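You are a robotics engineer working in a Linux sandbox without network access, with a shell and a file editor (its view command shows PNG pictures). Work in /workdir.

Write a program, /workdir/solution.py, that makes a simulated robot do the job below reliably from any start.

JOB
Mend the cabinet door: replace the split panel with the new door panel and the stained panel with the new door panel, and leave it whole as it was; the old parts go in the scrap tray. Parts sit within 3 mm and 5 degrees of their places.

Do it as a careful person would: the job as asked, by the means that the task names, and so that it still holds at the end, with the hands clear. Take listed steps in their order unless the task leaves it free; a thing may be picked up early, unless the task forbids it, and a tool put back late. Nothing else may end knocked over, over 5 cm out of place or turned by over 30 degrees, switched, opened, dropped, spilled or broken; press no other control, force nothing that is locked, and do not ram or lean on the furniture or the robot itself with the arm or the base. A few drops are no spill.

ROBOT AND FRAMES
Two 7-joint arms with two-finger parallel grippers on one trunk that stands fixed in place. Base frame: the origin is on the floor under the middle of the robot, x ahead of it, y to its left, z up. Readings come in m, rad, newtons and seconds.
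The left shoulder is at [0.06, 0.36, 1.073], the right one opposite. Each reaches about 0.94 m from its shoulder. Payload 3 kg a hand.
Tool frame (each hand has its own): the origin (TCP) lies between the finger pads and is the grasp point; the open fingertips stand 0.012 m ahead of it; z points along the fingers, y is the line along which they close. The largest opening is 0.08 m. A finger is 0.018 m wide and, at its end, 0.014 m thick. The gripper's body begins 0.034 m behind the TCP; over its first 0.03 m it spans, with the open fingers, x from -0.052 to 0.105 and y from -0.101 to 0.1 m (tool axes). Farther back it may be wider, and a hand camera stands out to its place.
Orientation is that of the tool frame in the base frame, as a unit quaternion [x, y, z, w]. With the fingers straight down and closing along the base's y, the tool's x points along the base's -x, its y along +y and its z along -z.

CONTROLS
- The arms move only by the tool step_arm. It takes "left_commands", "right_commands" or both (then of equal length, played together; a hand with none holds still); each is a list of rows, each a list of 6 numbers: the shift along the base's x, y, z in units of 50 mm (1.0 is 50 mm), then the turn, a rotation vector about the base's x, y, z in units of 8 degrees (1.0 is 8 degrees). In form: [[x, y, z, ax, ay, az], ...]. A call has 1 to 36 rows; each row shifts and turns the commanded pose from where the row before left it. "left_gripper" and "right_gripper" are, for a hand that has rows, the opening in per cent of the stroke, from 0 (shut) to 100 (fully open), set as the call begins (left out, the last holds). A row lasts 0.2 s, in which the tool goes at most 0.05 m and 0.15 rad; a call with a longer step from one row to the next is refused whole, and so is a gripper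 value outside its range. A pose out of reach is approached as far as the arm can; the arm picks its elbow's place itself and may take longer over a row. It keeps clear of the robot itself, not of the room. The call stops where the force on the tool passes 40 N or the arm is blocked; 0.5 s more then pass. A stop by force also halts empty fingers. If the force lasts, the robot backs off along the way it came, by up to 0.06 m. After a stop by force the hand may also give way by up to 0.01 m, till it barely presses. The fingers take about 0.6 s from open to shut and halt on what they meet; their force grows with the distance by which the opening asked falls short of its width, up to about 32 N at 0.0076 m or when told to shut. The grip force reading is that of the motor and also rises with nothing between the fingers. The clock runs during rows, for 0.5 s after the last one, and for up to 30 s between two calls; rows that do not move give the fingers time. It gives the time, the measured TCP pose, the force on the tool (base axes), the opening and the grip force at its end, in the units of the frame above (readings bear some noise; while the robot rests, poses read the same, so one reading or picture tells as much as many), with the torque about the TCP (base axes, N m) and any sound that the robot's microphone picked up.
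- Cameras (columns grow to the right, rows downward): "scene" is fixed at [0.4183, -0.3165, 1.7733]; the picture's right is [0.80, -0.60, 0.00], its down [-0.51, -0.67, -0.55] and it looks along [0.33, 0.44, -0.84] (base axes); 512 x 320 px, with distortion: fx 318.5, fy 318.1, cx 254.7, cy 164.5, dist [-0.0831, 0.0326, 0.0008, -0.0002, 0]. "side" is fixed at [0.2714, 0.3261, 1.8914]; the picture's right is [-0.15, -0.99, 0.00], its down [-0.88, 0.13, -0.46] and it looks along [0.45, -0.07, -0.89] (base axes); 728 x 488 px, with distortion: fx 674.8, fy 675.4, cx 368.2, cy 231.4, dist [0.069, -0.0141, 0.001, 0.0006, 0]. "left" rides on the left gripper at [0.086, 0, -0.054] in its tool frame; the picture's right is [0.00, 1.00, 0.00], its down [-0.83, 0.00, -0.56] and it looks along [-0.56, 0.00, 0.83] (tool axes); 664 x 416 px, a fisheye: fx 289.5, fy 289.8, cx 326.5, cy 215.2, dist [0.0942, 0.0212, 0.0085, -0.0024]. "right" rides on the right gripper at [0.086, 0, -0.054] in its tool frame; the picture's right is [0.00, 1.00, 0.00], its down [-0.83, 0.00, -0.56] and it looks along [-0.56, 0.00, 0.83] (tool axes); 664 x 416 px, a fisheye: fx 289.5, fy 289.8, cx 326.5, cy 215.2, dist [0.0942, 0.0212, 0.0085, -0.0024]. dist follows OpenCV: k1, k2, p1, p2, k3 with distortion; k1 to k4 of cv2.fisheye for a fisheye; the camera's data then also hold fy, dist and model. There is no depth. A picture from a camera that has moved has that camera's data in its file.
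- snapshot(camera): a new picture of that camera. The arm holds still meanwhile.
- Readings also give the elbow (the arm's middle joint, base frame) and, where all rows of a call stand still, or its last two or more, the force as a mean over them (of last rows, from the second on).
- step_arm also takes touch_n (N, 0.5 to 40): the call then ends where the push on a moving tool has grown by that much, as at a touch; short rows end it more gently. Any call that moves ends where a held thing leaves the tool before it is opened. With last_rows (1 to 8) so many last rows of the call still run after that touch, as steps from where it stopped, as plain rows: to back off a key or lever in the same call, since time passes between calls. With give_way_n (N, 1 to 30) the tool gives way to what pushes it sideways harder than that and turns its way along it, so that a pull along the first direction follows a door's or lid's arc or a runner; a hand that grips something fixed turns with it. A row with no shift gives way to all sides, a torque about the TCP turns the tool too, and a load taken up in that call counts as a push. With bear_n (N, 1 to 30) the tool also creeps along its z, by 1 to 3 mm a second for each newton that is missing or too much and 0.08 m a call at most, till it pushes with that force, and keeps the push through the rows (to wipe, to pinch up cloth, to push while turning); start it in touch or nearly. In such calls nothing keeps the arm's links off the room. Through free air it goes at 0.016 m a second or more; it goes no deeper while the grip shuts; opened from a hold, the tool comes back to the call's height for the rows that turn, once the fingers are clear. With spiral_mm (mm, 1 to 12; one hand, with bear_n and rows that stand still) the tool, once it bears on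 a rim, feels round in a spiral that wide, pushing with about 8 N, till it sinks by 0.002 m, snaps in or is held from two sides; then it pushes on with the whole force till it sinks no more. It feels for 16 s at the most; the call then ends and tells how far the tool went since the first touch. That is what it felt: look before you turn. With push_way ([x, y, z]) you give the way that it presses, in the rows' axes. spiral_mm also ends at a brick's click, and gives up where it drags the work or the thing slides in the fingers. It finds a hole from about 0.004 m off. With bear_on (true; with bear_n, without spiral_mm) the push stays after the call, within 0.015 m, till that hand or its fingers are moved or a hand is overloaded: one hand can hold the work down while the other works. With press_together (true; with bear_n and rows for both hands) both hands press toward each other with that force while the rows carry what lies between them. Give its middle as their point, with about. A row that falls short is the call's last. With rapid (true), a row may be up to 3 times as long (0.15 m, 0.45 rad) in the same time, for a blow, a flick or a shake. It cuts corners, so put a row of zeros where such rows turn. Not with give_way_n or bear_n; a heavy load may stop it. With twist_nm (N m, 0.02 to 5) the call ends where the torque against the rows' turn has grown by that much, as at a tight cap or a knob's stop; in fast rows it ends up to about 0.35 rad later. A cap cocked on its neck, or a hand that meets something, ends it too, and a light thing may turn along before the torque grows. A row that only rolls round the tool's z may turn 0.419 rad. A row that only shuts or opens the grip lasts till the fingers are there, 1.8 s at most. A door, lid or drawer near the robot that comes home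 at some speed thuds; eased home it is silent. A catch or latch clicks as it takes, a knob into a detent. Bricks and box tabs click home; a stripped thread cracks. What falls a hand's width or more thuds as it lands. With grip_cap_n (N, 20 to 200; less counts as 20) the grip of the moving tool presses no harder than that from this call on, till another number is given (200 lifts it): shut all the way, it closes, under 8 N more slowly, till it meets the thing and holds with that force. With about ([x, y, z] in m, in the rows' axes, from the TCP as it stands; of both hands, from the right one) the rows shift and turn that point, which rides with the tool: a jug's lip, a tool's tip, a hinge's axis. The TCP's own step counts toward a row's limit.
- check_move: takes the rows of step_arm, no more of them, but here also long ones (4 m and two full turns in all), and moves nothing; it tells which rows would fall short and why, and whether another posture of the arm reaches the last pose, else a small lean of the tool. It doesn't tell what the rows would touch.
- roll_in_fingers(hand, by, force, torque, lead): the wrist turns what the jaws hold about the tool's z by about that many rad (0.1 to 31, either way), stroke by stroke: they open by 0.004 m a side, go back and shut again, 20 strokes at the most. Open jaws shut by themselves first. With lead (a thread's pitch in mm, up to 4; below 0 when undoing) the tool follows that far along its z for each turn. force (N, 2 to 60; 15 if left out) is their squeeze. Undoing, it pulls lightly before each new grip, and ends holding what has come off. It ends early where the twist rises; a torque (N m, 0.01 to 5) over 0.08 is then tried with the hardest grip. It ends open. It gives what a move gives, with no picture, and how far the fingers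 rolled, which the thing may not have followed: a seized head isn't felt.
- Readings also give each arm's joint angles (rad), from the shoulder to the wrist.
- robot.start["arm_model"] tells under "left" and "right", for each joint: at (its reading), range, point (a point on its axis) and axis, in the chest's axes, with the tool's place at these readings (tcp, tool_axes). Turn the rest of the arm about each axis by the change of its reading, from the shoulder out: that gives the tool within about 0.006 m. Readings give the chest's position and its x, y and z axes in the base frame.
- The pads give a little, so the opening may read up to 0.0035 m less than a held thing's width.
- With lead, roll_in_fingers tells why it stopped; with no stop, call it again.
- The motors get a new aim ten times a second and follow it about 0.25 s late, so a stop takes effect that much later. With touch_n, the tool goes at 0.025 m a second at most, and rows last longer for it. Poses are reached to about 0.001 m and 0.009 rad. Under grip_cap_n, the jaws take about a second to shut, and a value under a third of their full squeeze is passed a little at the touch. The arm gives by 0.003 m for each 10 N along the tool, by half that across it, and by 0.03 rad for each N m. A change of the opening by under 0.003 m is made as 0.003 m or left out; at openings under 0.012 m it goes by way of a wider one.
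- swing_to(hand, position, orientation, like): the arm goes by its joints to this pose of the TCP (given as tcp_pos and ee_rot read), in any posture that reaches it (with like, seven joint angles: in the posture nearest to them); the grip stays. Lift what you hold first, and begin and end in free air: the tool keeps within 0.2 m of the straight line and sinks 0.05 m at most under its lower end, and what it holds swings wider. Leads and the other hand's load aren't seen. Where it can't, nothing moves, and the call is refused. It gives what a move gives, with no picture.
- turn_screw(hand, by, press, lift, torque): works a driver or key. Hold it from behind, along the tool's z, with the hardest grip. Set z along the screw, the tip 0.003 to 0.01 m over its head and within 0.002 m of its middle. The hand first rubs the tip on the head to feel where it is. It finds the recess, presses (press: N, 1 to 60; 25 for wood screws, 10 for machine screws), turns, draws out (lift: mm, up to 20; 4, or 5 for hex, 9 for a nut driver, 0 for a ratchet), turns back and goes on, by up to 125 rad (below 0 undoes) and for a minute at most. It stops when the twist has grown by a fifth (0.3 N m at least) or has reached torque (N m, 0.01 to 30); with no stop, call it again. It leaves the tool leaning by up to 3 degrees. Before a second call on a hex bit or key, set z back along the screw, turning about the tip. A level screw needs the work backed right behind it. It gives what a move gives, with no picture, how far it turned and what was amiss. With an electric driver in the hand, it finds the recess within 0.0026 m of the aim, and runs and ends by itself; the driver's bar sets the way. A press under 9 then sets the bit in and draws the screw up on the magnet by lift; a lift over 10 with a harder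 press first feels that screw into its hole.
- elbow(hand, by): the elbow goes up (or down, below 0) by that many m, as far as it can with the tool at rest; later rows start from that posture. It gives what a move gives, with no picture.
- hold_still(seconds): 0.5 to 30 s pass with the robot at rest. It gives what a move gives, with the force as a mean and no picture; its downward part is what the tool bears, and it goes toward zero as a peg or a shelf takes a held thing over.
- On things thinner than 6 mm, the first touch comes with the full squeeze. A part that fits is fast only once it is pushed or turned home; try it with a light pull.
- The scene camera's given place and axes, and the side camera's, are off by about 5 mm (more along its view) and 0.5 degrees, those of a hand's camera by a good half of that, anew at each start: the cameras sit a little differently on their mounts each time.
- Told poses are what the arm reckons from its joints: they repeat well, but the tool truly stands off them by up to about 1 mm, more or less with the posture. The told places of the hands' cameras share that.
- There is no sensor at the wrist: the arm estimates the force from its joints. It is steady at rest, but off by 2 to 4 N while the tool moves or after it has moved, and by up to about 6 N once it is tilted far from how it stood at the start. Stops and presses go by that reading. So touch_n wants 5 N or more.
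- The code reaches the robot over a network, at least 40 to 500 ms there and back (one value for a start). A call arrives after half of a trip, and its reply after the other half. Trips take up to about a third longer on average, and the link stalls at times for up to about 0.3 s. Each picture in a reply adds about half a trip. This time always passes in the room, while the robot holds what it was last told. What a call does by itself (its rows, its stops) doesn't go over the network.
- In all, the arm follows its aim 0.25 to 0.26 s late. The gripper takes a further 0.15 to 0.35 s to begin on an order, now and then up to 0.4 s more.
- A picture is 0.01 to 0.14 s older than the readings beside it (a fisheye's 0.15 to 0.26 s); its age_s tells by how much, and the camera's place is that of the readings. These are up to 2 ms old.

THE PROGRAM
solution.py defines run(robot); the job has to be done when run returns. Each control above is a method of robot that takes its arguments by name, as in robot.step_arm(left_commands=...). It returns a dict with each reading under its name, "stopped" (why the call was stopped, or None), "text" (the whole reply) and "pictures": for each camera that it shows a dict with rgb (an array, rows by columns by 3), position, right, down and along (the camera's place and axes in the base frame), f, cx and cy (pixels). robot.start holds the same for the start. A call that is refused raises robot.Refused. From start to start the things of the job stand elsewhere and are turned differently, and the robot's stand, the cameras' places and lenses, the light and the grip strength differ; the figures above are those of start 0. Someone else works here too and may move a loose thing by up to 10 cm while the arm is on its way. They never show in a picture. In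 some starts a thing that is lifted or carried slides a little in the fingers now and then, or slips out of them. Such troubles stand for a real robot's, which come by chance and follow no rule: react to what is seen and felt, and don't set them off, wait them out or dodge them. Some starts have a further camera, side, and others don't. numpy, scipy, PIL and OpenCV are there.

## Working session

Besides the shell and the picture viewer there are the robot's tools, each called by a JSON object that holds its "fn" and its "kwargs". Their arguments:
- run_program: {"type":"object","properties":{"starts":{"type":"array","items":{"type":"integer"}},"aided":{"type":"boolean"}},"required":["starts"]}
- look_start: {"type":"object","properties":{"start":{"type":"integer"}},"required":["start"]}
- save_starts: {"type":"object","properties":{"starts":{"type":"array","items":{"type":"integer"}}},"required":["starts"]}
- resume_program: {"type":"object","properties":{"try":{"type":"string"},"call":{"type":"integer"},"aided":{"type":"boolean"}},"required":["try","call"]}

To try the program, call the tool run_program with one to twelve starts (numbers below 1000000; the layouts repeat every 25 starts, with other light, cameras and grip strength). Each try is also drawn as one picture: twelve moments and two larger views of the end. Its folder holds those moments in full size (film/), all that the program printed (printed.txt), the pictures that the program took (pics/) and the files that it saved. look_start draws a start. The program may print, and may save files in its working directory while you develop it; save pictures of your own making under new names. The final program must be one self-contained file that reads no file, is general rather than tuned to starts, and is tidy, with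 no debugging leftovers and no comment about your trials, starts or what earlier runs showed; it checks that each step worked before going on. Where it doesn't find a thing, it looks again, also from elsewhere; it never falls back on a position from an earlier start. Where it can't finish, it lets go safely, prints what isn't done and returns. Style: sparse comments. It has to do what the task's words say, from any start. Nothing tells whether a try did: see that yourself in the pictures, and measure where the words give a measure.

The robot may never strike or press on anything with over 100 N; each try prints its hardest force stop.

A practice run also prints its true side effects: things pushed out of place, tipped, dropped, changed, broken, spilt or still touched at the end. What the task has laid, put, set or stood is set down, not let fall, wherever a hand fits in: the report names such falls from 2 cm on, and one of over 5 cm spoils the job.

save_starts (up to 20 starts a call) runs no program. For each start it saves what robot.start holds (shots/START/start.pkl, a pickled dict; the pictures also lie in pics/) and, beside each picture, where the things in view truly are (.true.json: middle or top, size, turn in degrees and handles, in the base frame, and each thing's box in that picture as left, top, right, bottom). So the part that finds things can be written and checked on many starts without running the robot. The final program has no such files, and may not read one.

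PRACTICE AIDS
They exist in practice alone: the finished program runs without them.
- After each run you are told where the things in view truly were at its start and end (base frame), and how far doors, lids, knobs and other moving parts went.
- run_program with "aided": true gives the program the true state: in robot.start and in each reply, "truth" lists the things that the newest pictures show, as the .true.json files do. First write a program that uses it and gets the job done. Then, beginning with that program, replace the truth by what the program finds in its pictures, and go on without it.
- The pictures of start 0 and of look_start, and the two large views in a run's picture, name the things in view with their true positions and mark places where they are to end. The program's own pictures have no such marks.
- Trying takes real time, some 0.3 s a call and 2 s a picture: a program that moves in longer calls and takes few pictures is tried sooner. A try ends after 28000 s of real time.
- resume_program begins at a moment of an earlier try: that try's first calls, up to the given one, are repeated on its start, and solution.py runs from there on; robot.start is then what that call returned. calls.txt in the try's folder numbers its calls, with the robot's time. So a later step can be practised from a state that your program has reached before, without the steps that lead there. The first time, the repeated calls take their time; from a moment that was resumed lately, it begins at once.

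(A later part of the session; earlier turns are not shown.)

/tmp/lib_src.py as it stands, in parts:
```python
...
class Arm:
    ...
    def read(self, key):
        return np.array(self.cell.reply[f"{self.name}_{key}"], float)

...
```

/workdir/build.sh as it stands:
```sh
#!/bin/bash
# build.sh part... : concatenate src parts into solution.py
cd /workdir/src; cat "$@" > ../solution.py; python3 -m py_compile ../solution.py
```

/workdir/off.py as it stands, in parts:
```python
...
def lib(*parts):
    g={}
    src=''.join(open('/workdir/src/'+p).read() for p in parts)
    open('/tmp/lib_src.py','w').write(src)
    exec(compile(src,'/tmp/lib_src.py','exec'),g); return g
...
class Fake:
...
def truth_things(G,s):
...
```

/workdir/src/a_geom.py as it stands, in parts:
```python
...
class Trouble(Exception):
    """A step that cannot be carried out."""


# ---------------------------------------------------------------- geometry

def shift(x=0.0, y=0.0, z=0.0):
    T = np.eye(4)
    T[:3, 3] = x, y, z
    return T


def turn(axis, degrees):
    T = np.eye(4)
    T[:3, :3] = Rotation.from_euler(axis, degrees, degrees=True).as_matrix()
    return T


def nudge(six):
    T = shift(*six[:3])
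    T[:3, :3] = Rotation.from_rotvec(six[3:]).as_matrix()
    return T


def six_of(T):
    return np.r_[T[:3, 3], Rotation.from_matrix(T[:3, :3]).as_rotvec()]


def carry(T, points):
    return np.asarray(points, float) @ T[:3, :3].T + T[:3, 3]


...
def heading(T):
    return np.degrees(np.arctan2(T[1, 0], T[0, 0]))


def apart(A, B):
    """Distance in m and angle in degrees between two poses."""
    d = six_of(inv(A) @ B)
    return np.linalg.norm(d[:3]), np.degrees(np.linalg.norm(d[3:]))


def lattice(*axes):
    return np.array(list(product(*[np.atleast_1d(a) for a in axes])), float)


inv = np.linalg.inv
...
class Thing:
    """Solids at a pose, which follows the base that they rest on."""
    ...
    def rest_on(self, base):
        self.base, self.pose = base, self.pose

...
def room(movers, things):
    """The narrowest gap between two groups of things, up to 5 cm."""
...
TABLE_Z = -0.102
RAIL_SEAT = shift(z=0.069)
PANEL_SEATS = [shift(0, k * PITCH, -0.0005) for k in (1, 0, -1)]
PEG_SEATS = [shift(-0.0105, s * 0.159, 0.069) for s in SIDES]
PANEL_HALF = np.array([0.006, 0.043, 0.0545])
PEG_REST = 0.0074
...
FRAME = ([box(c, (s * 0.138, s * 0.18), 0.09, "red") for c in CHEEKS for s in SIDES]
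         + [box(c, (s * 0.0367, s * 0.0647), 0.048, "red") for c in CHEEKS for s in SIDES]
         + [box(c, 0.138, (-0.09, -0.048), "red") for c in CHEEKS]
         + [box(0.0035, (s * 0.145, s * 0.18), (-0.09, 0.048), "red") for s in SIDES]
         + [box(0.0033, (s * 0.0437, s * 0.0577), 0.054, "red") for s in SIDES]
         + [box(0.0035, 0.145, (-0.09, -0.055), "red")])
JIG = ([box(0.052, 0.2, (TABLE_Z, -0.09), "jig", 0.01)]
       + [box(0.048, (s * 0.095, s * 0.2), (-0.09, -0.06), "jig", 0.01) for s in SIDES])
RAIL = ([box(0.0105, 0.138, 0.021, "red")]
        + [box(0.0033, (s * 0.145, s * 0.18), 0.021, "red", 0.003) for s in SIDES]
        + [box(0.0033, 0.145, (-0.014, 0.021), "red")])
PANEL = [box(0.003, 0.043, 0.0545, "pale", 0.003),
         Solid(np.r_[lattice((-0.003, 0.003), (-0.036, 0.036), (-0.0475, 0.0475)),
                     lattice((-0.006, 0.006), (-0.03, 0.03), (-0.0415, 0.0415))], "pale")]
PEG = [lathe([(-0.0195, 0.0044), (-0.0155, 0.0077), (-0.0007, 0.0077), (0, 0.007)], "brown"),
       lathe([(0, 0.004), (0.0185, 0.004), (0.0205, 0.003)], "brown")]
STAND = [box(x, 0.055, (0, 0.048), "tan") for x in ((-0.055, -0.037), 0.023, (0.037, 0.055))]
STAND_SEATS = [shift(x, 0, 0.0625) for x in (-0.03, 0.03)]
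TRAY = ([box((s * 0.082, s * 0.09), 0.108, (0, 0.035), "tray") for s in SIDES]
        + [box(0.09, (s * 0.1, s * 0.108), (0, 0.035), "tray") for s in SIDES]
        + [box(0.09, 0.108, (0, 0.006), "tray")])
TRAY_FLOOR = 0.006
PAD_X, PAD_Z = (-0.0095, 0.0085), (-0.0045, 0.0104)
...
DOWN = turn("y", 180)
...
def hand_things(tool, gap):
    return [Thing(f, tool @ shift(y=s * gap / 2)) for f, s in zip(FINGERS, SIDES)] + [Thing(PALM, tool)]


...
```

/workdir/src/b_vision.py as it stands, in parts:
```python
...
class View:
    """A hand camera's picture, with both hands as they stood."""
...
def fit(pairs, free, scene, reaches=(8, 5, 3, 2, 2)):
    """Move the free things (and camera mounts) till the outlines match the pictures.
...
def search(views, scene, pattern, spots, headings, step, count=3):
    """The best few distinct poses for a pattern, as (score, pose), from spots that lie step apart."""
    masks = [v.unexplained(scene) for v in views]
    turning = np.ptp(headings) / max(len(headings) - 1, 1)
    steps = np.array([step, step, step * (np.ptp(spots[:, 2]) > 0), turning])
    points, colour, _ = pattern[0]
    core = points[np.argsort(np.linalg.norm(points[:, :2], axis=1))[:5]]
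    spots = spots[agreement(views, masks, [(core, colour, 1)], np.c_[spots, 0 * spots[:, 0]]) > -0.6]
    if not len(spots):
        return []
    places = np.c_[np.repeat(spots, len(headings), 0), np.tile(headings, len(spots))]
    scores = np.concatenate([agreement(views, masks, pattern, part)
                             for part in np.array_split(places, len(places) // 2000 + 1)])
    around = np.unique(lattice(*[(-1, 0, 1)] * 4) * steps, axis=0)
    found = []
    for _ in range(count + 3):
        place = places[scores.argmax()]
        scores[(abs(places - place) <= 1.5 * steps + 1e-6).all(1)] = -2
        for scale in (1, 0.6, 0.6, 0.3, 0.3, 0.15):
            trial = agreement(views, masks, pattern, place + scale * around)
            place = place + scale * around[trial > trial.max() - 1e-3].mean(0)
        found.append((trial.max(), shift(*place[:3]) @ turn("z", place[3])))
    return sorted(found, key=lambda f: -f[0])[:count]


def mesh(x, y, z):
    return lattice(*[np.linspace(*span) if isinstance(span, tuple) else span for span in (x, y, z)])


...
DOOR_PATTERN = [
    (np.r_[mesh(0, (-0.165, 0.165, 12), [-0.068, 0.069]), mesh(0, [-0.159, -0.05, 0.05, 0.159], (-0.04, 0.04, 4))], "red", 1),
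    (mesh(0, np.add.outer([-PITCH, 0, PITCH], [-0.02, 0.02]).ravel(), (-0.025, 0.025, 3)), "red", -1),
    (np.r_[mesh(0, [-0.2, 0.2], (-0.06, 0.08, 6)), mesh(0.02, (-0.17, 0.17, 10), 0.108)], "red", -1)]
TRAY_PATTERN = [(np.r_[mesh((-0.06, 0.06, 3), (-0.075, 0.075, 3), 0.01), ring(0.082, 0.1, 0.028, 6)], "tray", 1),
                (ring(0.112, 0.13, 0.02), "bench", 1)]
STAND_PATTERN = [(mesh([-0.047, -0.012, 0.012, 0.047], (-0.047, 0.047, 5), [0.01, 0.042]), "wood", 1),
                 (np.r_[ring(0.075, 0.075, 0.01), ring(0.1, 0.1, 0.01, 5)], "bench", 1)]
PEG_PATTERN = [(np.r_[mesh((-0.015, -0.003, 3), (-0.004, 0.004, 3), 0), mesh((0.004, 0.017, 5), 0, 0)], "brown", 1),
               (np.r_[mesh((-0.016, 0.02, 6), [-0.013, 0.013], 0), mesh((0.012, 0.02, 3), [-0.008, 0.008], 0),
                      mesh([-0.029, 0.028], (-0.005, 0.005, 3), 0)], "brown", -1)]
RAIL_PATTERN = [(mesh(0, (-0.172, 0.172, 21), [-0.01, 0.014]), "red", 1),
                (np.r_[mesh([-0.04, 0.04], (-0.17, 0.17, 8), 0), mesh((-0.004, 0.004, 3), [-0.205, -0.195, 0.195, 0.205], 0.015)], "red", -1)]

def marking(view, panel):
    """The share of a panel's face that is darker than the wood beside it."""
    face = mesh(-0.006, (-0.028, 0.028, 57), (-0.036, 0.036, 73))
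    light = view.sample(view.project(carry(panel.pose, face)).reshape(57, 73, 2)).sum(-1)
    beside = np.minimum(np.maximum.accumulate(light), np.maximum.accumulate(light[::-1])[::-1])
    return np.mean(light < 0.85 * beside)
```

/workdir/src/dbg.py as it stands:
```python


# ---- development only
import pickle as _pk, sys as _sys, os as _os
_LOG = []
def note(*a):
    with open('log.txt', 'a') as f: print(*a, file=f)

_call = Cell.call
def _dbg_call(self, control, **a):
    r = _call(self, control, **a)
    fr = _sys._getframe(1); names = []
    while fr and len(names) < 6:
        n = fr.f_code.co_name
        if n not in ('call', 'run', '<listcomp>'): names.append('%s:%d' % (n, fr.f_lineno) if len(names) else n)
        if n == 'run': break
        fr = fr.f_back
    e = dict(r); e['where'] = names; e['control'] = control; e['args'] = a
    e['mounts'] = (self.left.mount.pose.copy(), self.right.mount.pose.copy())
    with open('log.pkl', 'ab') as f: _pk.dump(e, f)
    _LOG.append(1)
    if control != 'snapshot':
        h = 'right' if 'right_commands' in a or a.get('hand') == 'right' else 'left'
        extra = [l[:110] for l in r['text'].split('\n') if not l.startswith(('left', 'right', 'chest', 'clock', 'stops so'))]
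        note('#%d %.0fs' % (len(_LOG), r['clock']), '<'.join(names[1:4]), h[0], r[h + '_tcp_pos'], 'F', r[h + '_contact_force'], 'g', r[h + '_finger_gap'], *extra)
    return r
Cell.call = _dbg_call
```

```bash
cd /workdir && python3 - <<'E'
p='/workdir/src/b_vision.py'; s=open(p).read()
s=s.replace('''        found.append((trial.max(), shift(*place[:3]) @ turn("z", place[3])))
    return sorted(found, key=lambda f: -f[0])[:count]
''','''        found.append((trial.max(), place))
    distinct = []
    for score, place in sorted(found, key=lambda f: -f[0]):
        if score > 0.3 and all((abs(place - other) > steps + 1e-6).any() for other in distinct):
            distinct.append(place)
    return [shift(*place[:3]) @ turn("z", place[3]) for place in distinct[:count]]
''').replace("The best few distinct poses for a pattern, as (score, pose), from spots that lie step apart.","The best few distinct poses for a pattern, starting from spots that lie step apart.")
s=s.replace("range(count + 3)","range(count + 5)")
open(p,'w').write(s)
p='/workdir/src/a_geom.py'; s=open(p).read()
s=s.replace('''    """A step that cannot be carried out."""
''','''    """A step that cannot be carried out."""


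class Miss(Trouble):
    """A step that went wrong and may be tried again."""
''')
s=s.replace('''def apart(A, B):''','''def level(T):
    return shift(*T[:3, 3]) @ turn("z", heading(T))


def raised(T, by):
    return shift(z=by) @ T


def blend(A, B, share):
    T = A @ nudge(np.r_[0, 0, 0, share * six_of(inv(A) @ B)[3:]])
    T[:3, 3] += share * (B[:3, 3] - A[:3, 3])
    return T


def apart(A, B):''')
open(p,'w').write(s)
E
cat > src/c_arm.py <<'E'


# ---------------------------------------------------------------- arms

class Arm:
    def __init__(self, cell, name):
        self.cell, self.name = cell, name
        self.update()
        self.aim = self.pose
        self.mount = Thing([], np.eye(4))
        self.shoulder = np.array([0.06, 0.36 if name == "left" else -0.36, 1.073])

    def update(self):
        position, quaternion, gap, force = (np.array(self.cell.reply[f"{self.name}_{key}"], float)
                                            for key in ("tcp_pos", "ee_rot", "finger_gap", "contact_force"))
        self.pose, self.gap, self.force = shift(*position), float(gap), force
        self.pose[:3, :3] = Rotation.from_quat(quaternion).as_matrix()

    def posture(self, tool):
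        """How far the wrist is from the shoulder, and the last joint's angle, at a tool pose."""
        x, y, z = carry(inv(tool), self.shoulder)
        return np.hypot(np.hypot(x, y) - 0.088, z + 0.207), (np.degrees(np.arctan2(y, x)) + 225) % 360 - 225

    def reaches(self, tool, stretch=0.7):
        distance, angle = self.posture(tool)
        return distance < stretch and -195 < angle < 108

    def route(self, start, goals):
        """The poses from start on, with long turns split so that the wrist keeps off its stop."""
        poses = [start]
        for goal in goals:
            swing = self.posture(goal)[1] - self.posture(poses[-1])[1]
            if abs(swing) > 120:
                poses.append(blend(poses[-1] @ turn("z", -swing / 2), goal @ turn("z", swing / 2), 0.5))
            poses.append(goal)
        return poses

    def rows(self, start, goal, pace):
        way = goal[:3, 3] - start[:3, 3]
        spin = Rotation.from_matrix(goal[:3, :3] @ start[:3, :3].T).as_rotvec()
        need = max(np.linalg.norm(way) / pace, np.linalg.norm(spin) / 0.13, 1e-6)
        shares = np.ones(int(np.ceil(need - 1e-9)))
        if pace > 0.01 and need > 1.5:
            shares = np.r_[0.4, np.ones(int(np.ceil(need - 0.6))), 0.4]
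        return np.outer(shares / shares.sum(), np.r_[way / 0.05, np.degrees(spin) / 8])

    def move(self, *goals, pace=0.04, opening=None, wait=0, **options):
        """Go through the goals at pace m a row. True if nothing stopped the arm."""
        poses = self.route(self.aim, goals)
        rows = np.concatenate([self.rows(a, b, pace) for a, b in zip(poses, poses[1:])] + [np.zeros((wait, 6))])
        if opening is not None:
            options[f"{self.name}_gripper"] = float(np.clip(opening / 0.08 * 100, 0, 100))
        for part in np.array_split(rows, (len(rows) + 35) // 36):
            stopped = self.cell.call("step_arm", **{f"{self.name}_commands": part.tolist()}, **options)["stopped"]
            self.update()
            if stopped:
                self.aim = self.pose
                return False
        self.aim = poses[-1]
        return True

    def travel(self, *goals, **options):
        """A move through free air. True if it arrived."""
        for _ in range(3):
            if not self.move(*goals, wait=1, **options):
                return False
            distance, angle = apart(self.pose, self.aim)
            if distance < 0.0015 and angle < 0.6:
                return True
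            self.aim, goals = self.pose, goals[-1:]
        return distance < 0.004 and angle < 2

    def grip(self, opening):
        self.move(opening=opening, wait=4)
        return self.gap

    def look(self):
        picture = self.cell.call("snapshot", camera=self.name)["pictures"][self.name]
        other = self.cell.right if self is self.cell.left else self.cell.left
        view = View(picture, self.mount, self.gap, hand_things(other.pose, other.gap))
        self.pose = view.tool
        return view


class Cell:
    def __init__(self, robot):
        self.robot, self.reply = robot, robot.start
        self.left, self.right = Arm(self, "left"), Arm(self, "right")

    def call(self, control, **arguments):
        try:
            self.reply = {**self.reply, **getattr(self.robot, control)(**arguments)}
        except self.robot.Refused as refusal:
            raise Trouble(f"the robot refused a call ({refusal})")
        return self.reply
E
cat > src/d_scene.py <<'E'


# ---------------------------------------------------------------- the bench as seen

ALONG = turn("z", -90) @ DOWN
PARK = shift(0.36, -0.26, 1.12) @ turn("z", 20) @ turn("y", -20) @ DOWN
MOUNT_SPREAD = (3, 3, 4, 0.4, 0.4, 0.4)


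def share(tally):
    matched, seen = np.sum(tally, 0)
    return matched / (seen + 10)


class Scene:
    """What stands on the bench, kept up to date from pictures, and the moves among it."""

    def __init__(self, robot):
        cell = Cell(robot)
        self.arm, self.eye = cell.left, cell.right
        self.door = np.eye(4)
        self.frame = Thing(FRAME, np.eye(4))
        self.rail = Thing(RAIL, RAIL_SEAT, self.frame)
        self.pegs = [Thing(PEG, seat, self.frame) for seat in PEG_SEATS]
        self.panels = [Thing(PANEL, seat, self.frame) for seat in PANEL_SEATS]
        self.things = [self.frame, Thing(JIG, np.eye(4), self.frame), self.rail, *self.pegs, *self.panels]
        self.tray, self.stand = Thing(TRAY, np.eye(4)), Thing(STAND, np.eye(4))
        self.spares = [Thing(PANEL, seat, self.stand) for seat in STAND_SEATS]
        self.held = None

    @property
    def bench(self):
        return level(self.door) @ shift(z=TABLE_Z)

    # Moving

    def room_at(self, tool, gap, load=None, ignore=()):
        """The gap between the scene and the hand at a pose; load is a thing with its pose in the hand."""
        movers = hand_things(tool, gap) + ([Thing(load[0].solids, tool @ load[1])] if load else [])
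        return room(movers, [t for t in self.things if t not in ignore and not (load and t is load[0])])

    def go(self, goal, opening=None):
        """Take the hand and its load to a goal, by the lowest way that is clear."""
        arm, start = self.arm, self.arm.aim
        gap, load = max(arm.gap, opening or 0), self.held and (self.held, self.held.local)
        need = min(0.015, *(self.room_at(T, gap, load) - 0.002 for T in (start, goal)))
        heights = np.arange(max(start[2, 3], goal[2, 3]), 1.2, 0.02)
        for path in [[goal]] + [[raised(start, z - start[2, 3]), raised(goal, z - goal[2, 3]), goal] for z in heights]:
            poses = arm.route(start, path)
            if all(self.room_at(blend(a, b, k), gap, load) >= need for a, b in zip(poses, poses[1:])
                   for k in np.linspace(0, 1, int(np.dot(apart(a, b), (70, 0.15))) + 2)[1:]):
                break
        arrived = arm.travel(*path, opening=opening)
        self.check_grip()
        if not arrived:
            raise Miss("the arm did not get where it was sent")

    def check_grip(self):
        if self.held and self.arm.gap < 0.004:
            self.held.rest_on(None)
            self.held = None
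            raise Miss("a part slipped out of the fingers")

    # Seeing

    def door_pairs(self, views):
        return [(v, t) for v in views for t in [self.frame] + [self.rail] * (self.rail.base is self.frame)]

    def look(self):
        """A picture from the working hand, with the door's pose refreshed from it."""
        view = self.arm.look()
        self.frame.pose = self.door
        fit(self.door_pairs([view]), {self.frame: (0.8, 0.8, 0.4, 0, 0.1, 0.1)}, self.things, (4, 3, 2))
        return view

    def find_door(self):
        spots = mesh((0.55, 0.91, 25), (-0.1, 0.65, 51), (0.78, 0.9, 9))
        for x, y, yaw in (0.55, 0.3, 0), (0.45, 0.15, 0), (0.45, 0.45, 0), (0.5, 0.3, -25):
            if self.arm.travel(shift(x, y, 1.08) @ turn("z", yaw) @ DOWN, opening=0.08):
                view = self.arm.look()
                for self.frame.pose in search([view], [], DOOR_PATTERN, spots, np.arange(-30, 31, 10), 0.015):
                    tally = fit(self.door_pairs([view]), {self.frame: (15, 15, 15, 0, 0, 3)}, self.things, (16, 12, 8, 5, 3, 2))
                    if share(tally) > 0.55:
                        return view
        raise Trouble("the door was not found")

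    def calibrate(self):
        """Fit the door and the cameras' mounts to views from several sides."""
        arm, eye = self.arm, self.eye
        eye.travel(PARK)
        views = [self.find_door()]
        for place in (shift(-0.12, 0, 0.16) @ turn("y", -30) @ DOWN, shift(-0.05, -0.08, 0.17) @ turn("z", 70) @ DOWN,
                      shift(0, 0, 0.17) @ ALONG, shift(-0.05, 0.08, 0.17) @ turn("z", -70) @ DOWN, None):
            pairs = self.door_pairs(views) + [(views[0], finger) for finger in views[0].hands[:2]]
            tally = fit(pairs, {self.frame: (8, 8, 8, 0, 0, 2), arm.mount: MOUNT_SPREAD}, self.things, (14, 10, 6, 4, 3, 2))
            self.door = self.frame.pose
            if place is not None:
                self.go(self.door @ place)
                views.append(arm.look())
        if share(tally) < 0.6:
            raise Trouble("the door does not look as it should")
        views.append(eye.look())
        fit([(views[-1], t) for t in [self.frame, self.rail] + views[-1].hands[:2]], {eye.mount: MOUNT_SPREAD},
            self.things, (16, 12, 8, 5, 3, 2))
        return views

    def riders(self, thing):
        return [thing] + [t for t in self.spares if t.base is thing]

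    def match(self, thing, views, reaches=(12, 8, 5, 3, 2, 2)):
        """Fit a thing on the bench from where it is thought to be; how much of its outline bears that out."""
        tally = fit([(v, t) for v in views for t in self.riders(thing)], {thing: (8, 8, 0.5, 0, 0, 6)},
                    self.things + self.riders(thing), reaches)
        return share(tally)

    def locate(self, thing, views, fresh=False):
        """Find a thing that stands on the bench in the views. False leaves its pose as it was."""
        before = thing.pose
        if not fresh and self.match(thing, views) > 0.65:
            return True
        pattern, headings, step, rest = next(how for solids, *how in SEARCHES if solids is thing.solids)
        spots = lattice(np.arange(0.52, 1, step), np.arange(-0.35, 0.85, step), self.bench[2, 3] + rest)
        others = [t for t in self.things if t not in self.riders(thing)]
        found = []
        for pose in search(views, others, pattern, spots, headings, step):
            for thing.pose in [pose] + [pose @ turn("z", 90)] * (thing is self.stand):
                found.append((self.match(thing, views), thing.pose))
        score, pose = max(found, key=lambda f: f[0], default=(0, None))
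        note('locate', thing.solids[0].colour, [(round(f[0], 2), f[1][:2, 3].round(3)) for f in found])
        thing.pose = pose if score > 0.55 else before
        return score > 0.55

    def hunt(self, thing):
        """Look over the whole bench for a thing, from one place after another."""
        places = [self.bench @ shift(x, y, 0.33) @ turn("z", yaw) @ DOWN for x, y, yaw in (
            (-0.1, 0.28, 0), (-0.1, 0, 0), (-0.1, -0.28, 0), (0.03, 0.1, -90), (0.03, -0.15, -90), (0.03, 0.33, -90))]
        for place in sorted(places, key=lambda T: np.linalg.norm(T[:2, 3] - thing.pose[:2, 3])):
            self.go(place)
            if self.locate(thing, [self.look()], fresh=True):
                return
        raise Trouble("a part is nowhere to be seen")

    def approach(self, thing, hover, opening=None):
        """Go to hover(), which depends on the thing's pose, till a picture from there confirms that pose."""
        for _ in range(5):
            before = thing.pose
            self.go(hover(), opening)
            view = self.look()
            if not self.locate(thing, [view]):
                self.hunt(thing)
            elif apart(before, thing.pose)[0] < 0.008 and abs(np.sin(np.radians(apart(before, thing.pose)[1]))) < 0.15:
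                return view
        raise Trouble("a part does not stay where it was seen")

    def survey(self):
        views = self.calibrate()
        self.go(self.bench @ shift(-0.05, 0.29, 0.29) @ DOWN)
        above_stand = self.look()
        for thing, seen_in, side in (self.stand, [views[0], above_stand], 0.3), (self.tray, [views[0], views[3], views[-1]], -0.35):
            thing.pose = self.bench @ shift(y=side)
            if not self.locate(thing, seen_in, fresh=True):
                self.hunt(thing)
            self.things += self.riders(thing)
        return views[1]

    def gauge(self, views, also=None):
        """Measure how the held part sits in the fingers."""
        part, start = self.held, self.held.pose
        peg = part.solids is PEG
        spread = (3, 0.4, 3, 0, 6, 0.7) if peg else (0.3, 6, 6, 5, 0.4, 0.4)
        found = []
        for slide, tip in (0, 0), (1, 0), (0, 1), (0, -1), (2, 0), (1, 1), (1, -1), (1, 2), (1, -2):
            part.pose = (self.arm.pose @ shift(z=slide * (0.003 if peg else 0.008))
                         @ turn("y", tip * (12 if peg else 6)) @ inv(self.arm.pose) @ start)
            found.append((share(fit([(v, part) for v in views], {part: spread}, self.things, (12, 8, 5, 3, 2, 2))), part.pose))
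            if found[-1][0] > 0.7:
                break
        score, part.pose = max(found, key=lambda f: f[0])
        note('gauge', round(score, 2), len(found), mm(inv(start) @ part.pose))
        return score

    def inspect(self):
        """Measure the held part against the door, with the other hand's camera in front."""
        self.eye.travel(level(self.door) @ shift(-0.19, -0.11, 0.22) @ turn("z", 22) @ turn("y", -45) @ DOWN)
        views = [self.look(), self.eye.look()]
        self.eye.travel(PARK)
        tally = fit([(views[1], t) for t in [self.frame] + views[1].hands[:2]], {self.eye.mount: (1.5, 1.5, 1.5, 0.3, 0.3, 0.3)}, self.things)
        note('eye', tally.tolist(), mm(self.eye.mount.pose))
        if self.gauge(views) < 0.4:
            raise Miss("the held part cannot be made out")
E
cat >> src/b_vision.py <<'E'
E
python3 - <<'E'
p='/workdir/src/b_vision.py'; s=open(p).read()
s=s.replace('''

def marking(''','''# For each kind of thing: its pattern, the headings and the step to search by, and its height over the bench.
SEARCHES = [(TRAY, TRAY_PATTERN, np.arange(-90, 90, 10), 0.015, 0),
            (STAND, STAND_PATTERN, np.arange(-45, 45, 10), 0.015, 0),
            (PEG, PEG_PATTERN, np.arange(-180, 180, 20), 0.004, PEG_REST),
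            (RAIL, RAIL_PATTERN, np.arange(-90, 90, 4), 0.012, 0.021)]


def marking(''')
open(p,'w').write(s)
E
cat > src/e_job.py <<'E'


# ---------------------------------------------------------------- the job

PEG_GRIP = shift(-0.0105, 0, 0.003) @ DOWN
RAIL_GRIP = shift(z=0.002) @ ALONG
FINGERTIP = 0.0135
LEAN = 30


def panel_grip(offset=0.0, tilt=0.0, flip=0):
    return turn("z", flip) @ shift(0, offset, PANEL_HALF[2] - 0.018) @ turn("x", tilt) @ ALONG


class Job(Scene):
    def persist(self, step, *arguments):
        """Carry a step out, from wherever an earlier attempt left things."""
        for attempt in range(5):
            try:
                return step(*arguments, attempt)
            except Miss as miss:
                note('MISS', step.__name__, miss)
                last = miss
        raise Trouble(last)

    # Handling

    def grasp(self, thing, grip, width):
        arm, above = self.arm, self.arm.aim
        opening, tool = arm.gap, thing.pose @ grip
        arm.travel(tool @ shift(z=-0.03), pace=0.01)
        if arm.move(tool, pace=0.004, touch_n=9) and abs(arm.grip(0) - width) < 0.003:
            thing.base, thing.local, self.held = arm, inv(grip), thing
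            return
        arm.grip(opening)
        arm.travel(above, pace=0.01)
        raise Miss("the fingers missed the part")

    def shove(self, goal, **options):
        """Move the held part to a pose. True if nothing stopped it."""
        done = self.arm.move(goal @ inv(self.held.local), **options)
        self.check_grip()
        return done

    def bring(self, goal):
        self.go(goal @ inv(self.held.local))

    def let_go(self, base=None, spare=0.02):
        part = self.held
        part.rest_on(base)
        self.held = None
        self.arm.grip(self.arm.gap + spare)
        self.arm.travel(self.arm.aim @ shift(z=-0.045), pace=0.01)

    def set_down(self, places, margin):
        """Put the held part on the first of the places that is free."""
        part, arm = self.held, self.arm
        for place in places:
            if self.room_at(place @ inv(part.local), arm.gap + 0.02, (part, part.local)) < margin:
                continue
            self.bring(raised(place, 0.025))
            self.gauge([self.look()])
            tool = place @ inv(part.local)
            tool = raised(tool, max(0, self.bench[2, 3] + FINGERTIP - tool[2, 3]))
            arm.move(tool, pace=0.002, touch_n=7)
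            self.check_grip()
            self.let_go()
            part.pose = place
            return
        raise Trouble("there is no free place on the bench")

    # Opening the door

    def draw_peg(self, peg, attempt):
        seat = PEG_SEATS[self.pegs.index(peg)]
        if peg.base is self.frame:
            self.go(raised(peg.pose @ PEG_GRIP, 0.045), opening=0.036)
            fit([(self.look(), peg)], {peg: (3, 0, 0, 0, 0, 0)}, self.things)
            note('peg in door', mm(inv(seat) @ peg.local))
            self.grasp(peg, PEG_GRIP, 0.0145)
            self.shove(self.door @ seat @ shift(-0.032), pace=0.003)
        if self.held is peg:
            self.set_down([self.bench @ shift(-0.08, np.sign(seat[1, 3]) * y, PEG_REST) for y in (0.12, 0.08, 0.16, 0.05)], 0.004)

    def lift_rail(self, attempt):
        rail = self.rail
        if rail.base is self.frame:
            self.go(raised(rail.pose @ RAIL_GRIP, 0.05), opening=0.044)
            self.look()
            self.grasp(rail, RAIL_GRIP, 0.021)
            self.shove(raised(self.door @ RAIL_SEAT, 0.055), pace=0.005)
        if self.held is rail:
            self.set_down([self.bench @ shift(-0.123, y, 0.021) for y in (0, -0.03, 0.03, -0.06, 0.06, -0.09, 0.09)], 0.005)

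    def clear_of_door(self, seat):
        """The pose of a panel just above the members that guide it into its seat."""
        return self.frame.pose @ seat @ shift(z=0.153 if seat[1, 3] else 0.117)

    def scrap_places(self):
        """Where a panel's foot can go in the tray, the best place first."""
        tray = self.tray.pose @ turn("z", 180 * (self.tray.pose[0, 0] < 0))
        lying = [p for p in self.panels if p.base is self.tray]
        for y in sorted((0.047, 0, -0.047, 0.024, -0.024), key=lambda y: sum(max(0, 0.09 - abs(y - carry(inv(tray), p.pose[:3, 3])[1])) for p in lying)):
            covered = any(abs(y - carry(inv(tray), p.pose[:3, 3])[1]) < 0.085 for p in lying)
            yield tray @ shift(0.05, y, TRAY_FLOOR + 0.012 * covered)

    def lay_down_path(self, foot):
        """Tool poses: with the panel leaning on its foot, then as the open lower finger lets it sink."""
        local = self.held.local @ turn("z", 180 * (self.held.local[0, 1] < 0))
        path = [foot @ shift(z=0.002) @ turn("y", -LEAN) @ shift(z=PANEL_HALF[2]) @ inv(local)]
        start = inv(foot) @ path[0]
        ledge = carry(start, [0, 0.04 * np.sign(-start[0, 1]), PAD_Z[0]])
        radius, first = np.hypot(ledge[0], ledge[2]), np.arctan2(-ledge[0], ledge[2])
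        for angle in np.linspace(first, np.arccos(0.029 / radius), 4)[1:]:
            path.append(foot @ shift(-radius * np.sin(angle) - ledge[0], 0, radius * np.cos(angle) - ledge[2]) @ start)
        return path + [foot @ shift(-0.016) @ inv(foot) @ path[-1]]

    def scrap_plan(self):
        for foot in self.scrap_places():
            path = self.lay_down_path(foot)
            if (all(self.arm.reaches(T) for T in path + [raised(path[0], 0.08)])
                    and min(self.room_at(T, 0.08, ignore=self.panels) for T in path) > 0.002):
                return foot, path
        raise Trouble("the scrap tray is out of reach")

    def scrap(self, index, attempt):
        arm, panel, seat = self.arm, self.panels[index], PANEL_SEATS[index]
        if panel.base is self.frame:
            grips = [panel_grip(offset, 0, flip) for flip in (0, 180) for offset in (0, 0.018, -0.018)]
            grip = next(g for g in grips if self.room_at(panel.pose @ g, 0.034, ignore=[panel]) > 0.0015)
            self.go(raised(panel.pose @ grip, 0.07), opening=0.034)
            self.look()
            self.grasp(panel, grip, 0.012)
            self.shove(self.clear_of_door(seat), pace=0.008)
        if self.held is panel:
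            self.gauge([self.approach(self.tray, lambda: raised(self.scrap_plan()[1][0], 0.08))])
            foot, path = self.scrap_plan()
            arm.move(raised(path[0], 0.012), pace=0.01, touch_n=8)
            arm.move(path[0], pace=0.002, touch_n=6)
            self.check_grip()
            panel.rest_on(self.tray)
            self.held = None
            for opening in 0.03, 0.055, 0.08:
                arm.move(opening=opening, wait=1)
            arm.move(*path[1:], pace=0.004, touch_n=10, wait=2)
            panel.pose = foot @ shift(-PANEL_HALF[2], 0, PANEL_HALF[0]) @ turn("y", -90)
            arm.travel(raised(arm.aim, 0.09), pace=0.02)
            view = self.look()

    # Closing it

    def spare_plan(self, seat):
        """A new panel and a grip on it that suit both the stand and the seat."""
        spares = sorted((p for p in self.spares if p.base is self.stand), key=lambda p: p.pose[0, 3])
        for stretch, panel, tilt, offset in product((0.69, 0.705), spares, (12, 0, 20, -10), (0, -0.012, 0.012)):
            grip = panel_grip(offset, tilt, 180 * (panel.pose[0, 0] < 0))
            tool, seated = panel.pose @ grip, self.door @ seat @ panel_grip(offset, tilt)
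            if (all(self.arm.reaches(raised(tool, z), stretch) for z in (0, 0.06))
                    and min(self.room_at(T, 0.034, ignore=[panel]) for T in (tool, seated)) > 0.0015):
                return panel, grip
        raise Trouble("no new panel is within reach")

    def feed(self, seat, depth, attempt):
        """Lower the held part into its seat from depth above it, or come back out."""
        aside = shift((0, 0.001, -0.001, 0.002, -0.002)[attempt])
        self.inspect()
        goal = self.frame.pose @ seat @ turn("z", 180 * (self.held.pose[0, 0] < 0))
        self.arm.travel(aside @ raised(goal, depth) @ inv(self.held.local), pace=0.01)
        self.shove(aside @ raised(goal, -0.001), pace=0.003, touch_n=9)
        short = self.held.pose[2, 3] - goal[2, 3]
        note('feed short', round(short * 1000, 1))
        if short > 0.002:
            self.shove(raised(goal, depth), pace=0.005)
            raise Miss("the part caught on its way in")
        part = self.held
        self.let_go(self.frame)
        part.pose = goal

    def fit_panel(self, index, attempt):
        seat = PANEL_SEATS[index]
        if not self.held:
            def hover():
                panel, grip = self.spare_plan(seat)
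                return panel.pose @ grip @ shift(z=-0.05)

            view = self.approach(self.stand, hover, 0.034)
            panel, grip = self.spare_plan(seat)
            tally = fit([(view, panel)], {panel: (0.7, 5, 0.5, 0, 0.7, 0.7)}, self.things)
            note('spare', tally.tolist(), mm(panel.local), mm(grip))
            self.grasp(panel, grip, 0.012)
            self.shove(raised(panel.pose, 0.052), pace=0.008)
        over = self.clear_of_door(seat)
        self.bring(raised(over, 0.006) @ turn("z", 180 * (self.held.pose[0, 0] < 0)))
        self.feed(seat, over[2, 3] - (self.door @ seat)[2, 3], attempt)

    def fit_rail(self, attempt):
        rail = self.rail
        if not self.held:
            def grip():
                return turn("z", 180 * (rail.pose[0, 0] < 0)) @ RAIL_GRIP

            self.approach(rail, lambda: raised(rail.pose @ grip(), 0.1), 0.044)
            self.grasp(rail, grip(), 0.021)
            self.shove(raised(rail.pose, 0.03), pace=0.008)
        self.bring(raised(self.door @ RAIL_SEAT, 0.058) @ turn("z", 180 * (rail.pose[0, 0] < 0)))
        self.feed(RAIL_SEAT, 0.048, attempt)

    def fit_peg(self, peg, attempt):
        arm, seat = self.arm, PEG_SEATS[self.pegs.index(peg)]
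        if not self.held:
            grip = raised(PEG_GRIP, FINGERTIP - PEG_REST - PEG_GRIP[2, 3])
            self.approach(peg, lambda: raised(peg.pose @ grip, 0.05), 0.036)
            self.grasp(peg, grip, 0.0148)
            self.shove(raised(peg.pose, 0.02), pace=0.008)
        self.bring(self.door @ seat @ shift(-0.036))
        self.gauge([self.look()])
        hole = self.frame.pose @ seat
        for y, z in (0, 0), (0, 1), (0, -1), (1, 0), (-1, 0), (0, 2), (0, -2):
            aim = hole @ shift(0, y * 0.0012, z * 0.0012)
            arm.travel(aim @ shift(-0.025) @ inv(peg.local), pace=0.006)
            if self.shove(aim @ shift(-0.009), pace=0.0015, touch_n=7):
                break
        else:
            arm.travel(hole @ shift(-0.032) @ inv(peg.local), pace=0.006)
            raise Miss("the peg does not enter its hole")
        self.shove(aim @ shift(0.007), pace=0.0015, touch_n=28)
        self.shove(hole, pace=0.003)
        self.let_go(self.frame)
        peg.local = seat
        fit([(self.look(), peg)], {peg: (3, 0, 0, 0, 0, 0)}, self.things)
        note('peg home', mm(inv(seat) @ peg.local))

    def mend(self):
        front = self.survey()
        marks = [marking(front, panel) for panel in self.panels]
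        sound, split, stained = np.argsort(marks)
        note('marks', marks, 'door', mm(self.door), 'mounts', mm(self.arm.mount.pose), mm(self.eye.mount.pose))
        for peg in self.pegs:
            self.persist(self.draw_peg, peg)
        self.persist(self.lift_rail)
        for index in split, stained:
            self.persist(self.scrap, index)
            self.persist(self.fit_panel, index)
        self.persist(self.fit_rail)
        for peg in self.pegs:
            self.persist(self.fit_peg, peg)
        self.go(self.door @ shift(-0.14, 0, 0.17) @ turn("y", -30) @ DOWN, opening=0.08)
        self.look()


def run(robot):
    job = Job(robot)
    try:
        job.mend()
    except Trouble as trouble:
        print(f"Not done: {trouble}.")
E
cat >> src/dbg.py <<'E'
np.set_printoptions(suppress=True, linewidth=200)
def mm(T):
    s = six_of(T); return np.r_[s[:3] * 1000, np.degrees(s[3:])].round(1)
E
echo './build.sh a_geom.py b_vision.py c_arm.py dbg.py d_scene.py e_job.py' > mk.sh; chmod +x mk.sh; ./mk.sh; sed -i 's/v=arm.view(e\[.pictures.\]\[arm.name\])/other=cell.right if arm is cell.left else cell.left; cell.left.update(); cell.right.update(); v=G["View"](e["pictures"][arm.name],arm.mount,arm.gap,G["hand_things"](other.pose,other.gap))/' off.py
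```

```text
(no output)
```

{"fn": "run_program", "kwargs": {"starts": [0]}}

```text
start 0: the program ran to its end; ended at 121 s after 55 calls; force stops 0; side effects: door split is still touched; picture: runs/011_start0/film.png
truly, at the start (base frame, m): door rail middle [0.71, 0.29, 0.911], turned -90.0 degrees; door panel middle [0.708, 0.621, 0.802], turned -108.0 degrees; door panel middle [0.765, 0.603, 0.802], turned -108.0 degrees; door panel middle [0.71, 0.189, 0.841], turned -90.0 degrees; walnut peg middle [0.7, 0.449, 0.911], turned -90.0 degrees; walnut peg middle [0.7, 0.131, 0.911], turned -90.0 degrees; split panel middle [0.71, 0.391, 0.841], turned -90.0 degrees; stained panel middle [0.71, 0.29, 0.841], turned -90.0 degrees; scrap tray inside top [0.727, -0.075, 0.746], turned -102.0 degrees; panelled door frame middle [0.71, 0.29, 0.842], turned -90.0 degrees; panel stand middle [0.737, 0.612, 0.764], turned -108.0 degrees
truly, at the end (base frame, m): door rail middle [0.587, 0.291, 0.761], turned -90.0 degrees; door panel middle [0.708, 0.621, 0.802], turned -108.0 degrees; door panel middle [0.765, 0.603, 0.802], turned -108.0 degrees; door panel middle [0.711, 0.189, 0.841], turned -90.0 degrees; walnut peg middle [0.629, 0.408, 0.747], turned -90.0 degrees; walnut peg middle [0.629, 0.173, 0.747], turned -92.0 degrees; split panel middle [0.709, 0.391, 0.994], turned -90.0 degrees; stained panel middle [0.71, 0.29, 0.841], turned -90.0 degrees; scrap tray inside top [0.727, -0.075, 0.746], turned -102.0 degrees; panelled door frame middle [0.71, 0.291, 0.842], turned -90.0 degrees; panel stand middle [0.737, 0.612, 0.764], turned -108.0 degrees
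Not done: the scrap tray is out of reach.
```

```bash
cd /workdir && cut -c1-170 runs/011_start0/log.txt
```

```text
#1 2s travel:546<calibrate:696<survey:762 r [0.3599, -0.2605, 1.1199] F [1.3, 1.0, 0.3] g 0.0801
#2 5s travel:546<find_door:685<calibrate:697 l [0.5504, 0.2995, 1.0796] F [-0.3, -0.2, -0.8] g 0.0801
#4 8s travel:546<go:659<calibrate:704 l [0.5909, 0.2889, 1.0011] F [-3.4, -0.5, 0.3] g 0.0801
#6 12s travel:546<go:659<calibrate:704 l [0.6609, 0.2093, 1.0117] F [-0.9, 1.7, -0.2] g 0.0801
#8 19s travel:546<go:659<calibrate:704 l [0.7108, 0.2897, 1.0118] F [-1.1, -0.3, -1.2] g 0.0801
#10 22s travel:546<go:659<calibrate:704 l [0.6602, 0.3697, 1.0117] F [-0.6, -0.3, -0.7] g 0.0801
#13 26s travel:546<go:659<survey:763 l [0.6607, 0.5809, 1.0297] F [0.9, -0.8, -0.3] g 0.0801
locate tan [(np.float64(0.81), array([0.736, 0.612])), (np.float64(0.34), array([0.736, 0.612])), (np.float64(0.34), array([0.736, 0.612])), (np.float64(0.8), array([0.73
locate tray [(np.float64(0.71), array([ 0.727, -0.076])), (np.float64(0.4), array([ 0.749, -0.062])), (np.float64(0.4), array([ 0.749, -0.062]))]
marks [np.float64(0.07930785868781542), np.float64(0.3948570055275174), np.float64(0.0)] door [710.  289.8 841.1   0.    0.   -0.1] mounts [-0.4 -3.1  6.8  0.1 -0.  -0.2]
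#15 31s travel:546<go:659<draw_peg:873 l [0.6909, 0.4481, 0.9584] F [-0.4, 0.7, -0.5] g 0.0364
peg in door [ 0.6  0.   0.   0.   0.  -0. ]
#17 33s travel:546<grasp:827<draw_peg:876 l [0.6908, 0.4489, 0.9439] F [-1.0, 0.3, -0.1] g 0.0364
#18 35s grasp:828<draw_peg:876<persist:816 l [0.6904, 0.4498, 0.915] F [-1.2, 0.3, 0.8] g 0.0364
#19 37s grip:555<grasp:828<draw_peg:876 l [0.6903, 0.4498, 0.9147] F [-1.4, 0.0, 0.3] g 0.014
#20 40s shove:837<draw_peg:877<persist:816 l [0.6578, 0.449, 0.9148] F [0.8, -0.3, -0.6] g 0.014 heard: pop
#21 43s travel:546<go:659<bring:842 l [0.6196, 0.4104, 0.7755] F [-1.2, -0.2, -0.5] g 0.014
gauge 0.42 9 [ 2.4  0.1 -1.7  0.   0.9 -0. ]
#23 46s set_down:861<draw_peg:879<persist:816 l [0.6177, 0.4106, 0.7548] F [0.5, 1.4, 0.0] g 0.014
#24 48s grip:555<let_go:848<set_down:863 l [0.6177, 0.4104, 0.7539] F [0.9, 1.3, 0.1] g 0.0342
#25 50s travel:546<let_go:849<set_down:863 l [0.6168, 0.4104, 0.7994] F [0.5, 0.4, -0.7] g 0.0342
#26 52s travel:546<let_go:849<set_down:863 l [0.6162, 0.4099, 0.7976] F [0.7, 0.4, -0.4] g 0.0342
#27 56s travel:546<go:659<draw_peg:873 l [0.6888, 0.1308, 0.9574] F [-0.7, 1.2, 0.4] g 0.037
peg in door [ 0.7  0.   0.  -0.   0.  -0. ]
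#29 58s travel:546<grasp:827<draw_peg:876 l [0.6904, 0.1318, 0.9436] F [0.7, -0.9, 0.4] g 0.037
#30 60s grasp:828<draw_peg:876<persist:816 l [0.6897, 0.1318, 0.914] F [0.0, 0.4, 0.1] g 0.037
#31 62s grip:555<grasp:828<draw_peg:876 l [0.6898, 0.1317, 0.9142] F [-0.5, 0.5, 0.6] g 0.014
#32 65s shove:837<draw_peg:877<persist:816 l [0.6566, 0.1309, 0.9129] F [0.7, -0.7, -1.0] g 0.014 heard: pop
#33 68s travel:546<go:659<bring:842 l [0.6188, 0.1692, 0.7743] F [-0.5, -0.7, -0.2] g 0.014
gauge 0.5 9 [-0.   0.1 -0.2  0.  -0.2  0.1]
#35 71s set_down:861<draw_peg:879<persist:816 l [0.6191, 0.1696, 0.753] F [0.1, -0.3, 2.6] g 0.014
#36 73s grip:555<let_go:848<set_down:863 l [0.6192, 0.1706, 0.7527] F [-0.3, 2.1, 3.2] g 0.0339
#37 75s travel:546<let_go:849<set_down:863 l [0.6186, 0.1691, 0.7966] F [-0.3, -0.9, -0.8] g 0.0342
#38 81s travel:546<go:659<lift_rail:884 l [0.7099, 0.2896, 0.9618] F [-0.3, -0.3, -0.1] g 0.0442
#40 82s travel:546<grasp:827<lift_rail:886 l [0.71, 0.2896, 0.9415] F [-0.2, 1.0, 1.3] g 0.0442
#41 85s grasp:828<lift_rail:886<persist:816 l [0.71, 0.2893, 0.9122] F [-0.8, 0.8, 0.3] g 0.0442
#42 87s grip:555<grasp:828<lift_rail:886 l [0.7099, 0.2897, 0.9124] F [-1.0, 1.2, 0.7] g 0.021
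#43 90s shove:837<lift_rail:887<persist:816 l [0.7101, 0.2895, 0.9673] F [-0.4, -0.3, -3.8] g 0.021
#44 93s travel:546<go:659<bring:842 l [0.5871, 0.2899, 0.7872] F [-0.3, 0.8, -1.0] g 0.021
gauge 0.81 1 [ 0.2 -0.1  0.2  0.1  0.1 -0. ]
#46 97s set_down:861<lift_rail:889<persist:816 l [0.5875, 0.2895, 0.7625] F [-1.6, 2.2, -0.7] g 0.021
#47 99s grip:555<let_go:848<set_down:863 l [0.5875, 0.2895, 0.7625] F [-1.7, 2.1, 0.5] g 0.0409
#48 101s travel:546<let_go:849<set_down:863 l [0.5873, 0.2899, 0.8067] F [0.5, 0.7, -0.6] g 0.0409
#49 109s travel:546<go:659<scrap:927 l [0.7126, 0.3721, 0.9475] F [-0.7, -0.2, -1.4] g 0.0339
#50 110s travel:546<go:659<scrap:927 l [0.7109, 0.3726, 0.9479] F [-0.3, -0.2, -1.9] g 0.0339
#52 112s travel:546<grasp:827<scrap:929 l [0.709, 0.3734, 0.9078] F [-0.5, 0.0, 1.5] g 0.0339
#53 114s grasp:828<scrap:929<persist:816 l [0.7092, 0.3736, 0.8778] F [-0.6, -0.4, 2.5] g 0.0339
#54 116s grip:555<grasp:828<scrap:929 l [0.7094, 0.3737, 0.8779] F [0.0, -0.8, 2.4] g 0.0115
#55 121s shove:837<scrap:930<persist:816 l [0.7088, 0.3734, 1.0303] F [0.6, -0.4, -3.1] g 0.0115
```

```bash
cd /workdir && cat >> off.py <<'E'
ALL=('a_geom.py','b_vision.py','c_arm.py','dbg.py','d_scene.py','e_job.py')
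def job(s,G=None):
    G=G or lib(*ALL); G['note']=lambda *a: None
    J=G['Job'](Fake(tools.start(s%25))); W=truth_things(G,s)
    J.door=J.frame.pose=W['frame'].pose; J.tray.pose=W['tray'].pose; J.stand.pose=W['stand'].pose
    J.things+=[J.tray,J.stand]+J.spares
    return G,J
E
cat > /tmp/t16.py <<'E'
import sys,time; sys.path.insert(0,'/workdir')
from off import *
G,J=job(0); globals().update({k:v for k,v in G.items() if not k.startswith('__')})
p=J.panels[0]; p.base,p.local,J.held=J.arm,inv(panel_grip(0.018,0,180)),p
for foot in J.scrap_places():
    path=J.lay_down_path(foot); print(mm(foot),[round(J.room_at(T,0.08,ignore=J.panels)*1000) for T in path],np.round([J.arm.posture(T) for T in path],3).tolist())
print([mm(inv(foot)@T)[:3] for T in path])
T=path[-1]
for t in hand_things(T,.08):
    for so in t.solids: print(round(1000*room([Thing([so],t.pose)],[J.tray]),1),end=' ')
E
python3 /tmp/t16.py
```

```text
[785.7 -39.4 746.    0.    0.  -12. ] [6, 5, 3, 3, -2] [[0.613, -67.062], [0.608, -66.576], [0.605, -66.107], [0.603, -65.665], [0.589, -65.042]]
[775.9 -85.4 746.    0.    0.  -12. ] [30, 19, 12, 4, -2] [[0.629, -62.848], [0.624, -62.3], [0.621, -61.77], [0.619, -61.273], [0.605, -60.576]]
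[ 766.1 -131.4  746.     0.     0.   -12. ] [30, 19, 12, 4, -2] [[0.647, -58.929], [0.642, -58.333], [0.639, -57.759], [0.638, -57.222], [0.624, -56.47]]
[780.9 -61.9 746.    0.    0.  -12. ] [26, 19, 12, 4, -2] [[0.62, -64.964], [0.615, -64.445], [0.612, -63.945], [0.611, -63.474], [0.596, -62.812]]
[ 770.9 -108.9  746.     0.     0.   -12. ] [30, 19, 12, 4, -2] [[0.638, -60.81], [0.633, -60.235], [0.63, -59.681], [0.628, -59.162], [0.614, -58.434]]
[array([-45.5,  18. ,  80.8]), array([-53.1,  18. ,  69.7]), array([-59.2,  18. ,  57.8]), array([-63.8,  18. ,  45.1]), array([-79.8,  18. ,  45.1])]
50.0 50.0 50.0 7.4 2.8 -2.3 14.5 33.3 39.3 50.0 50.0 
```

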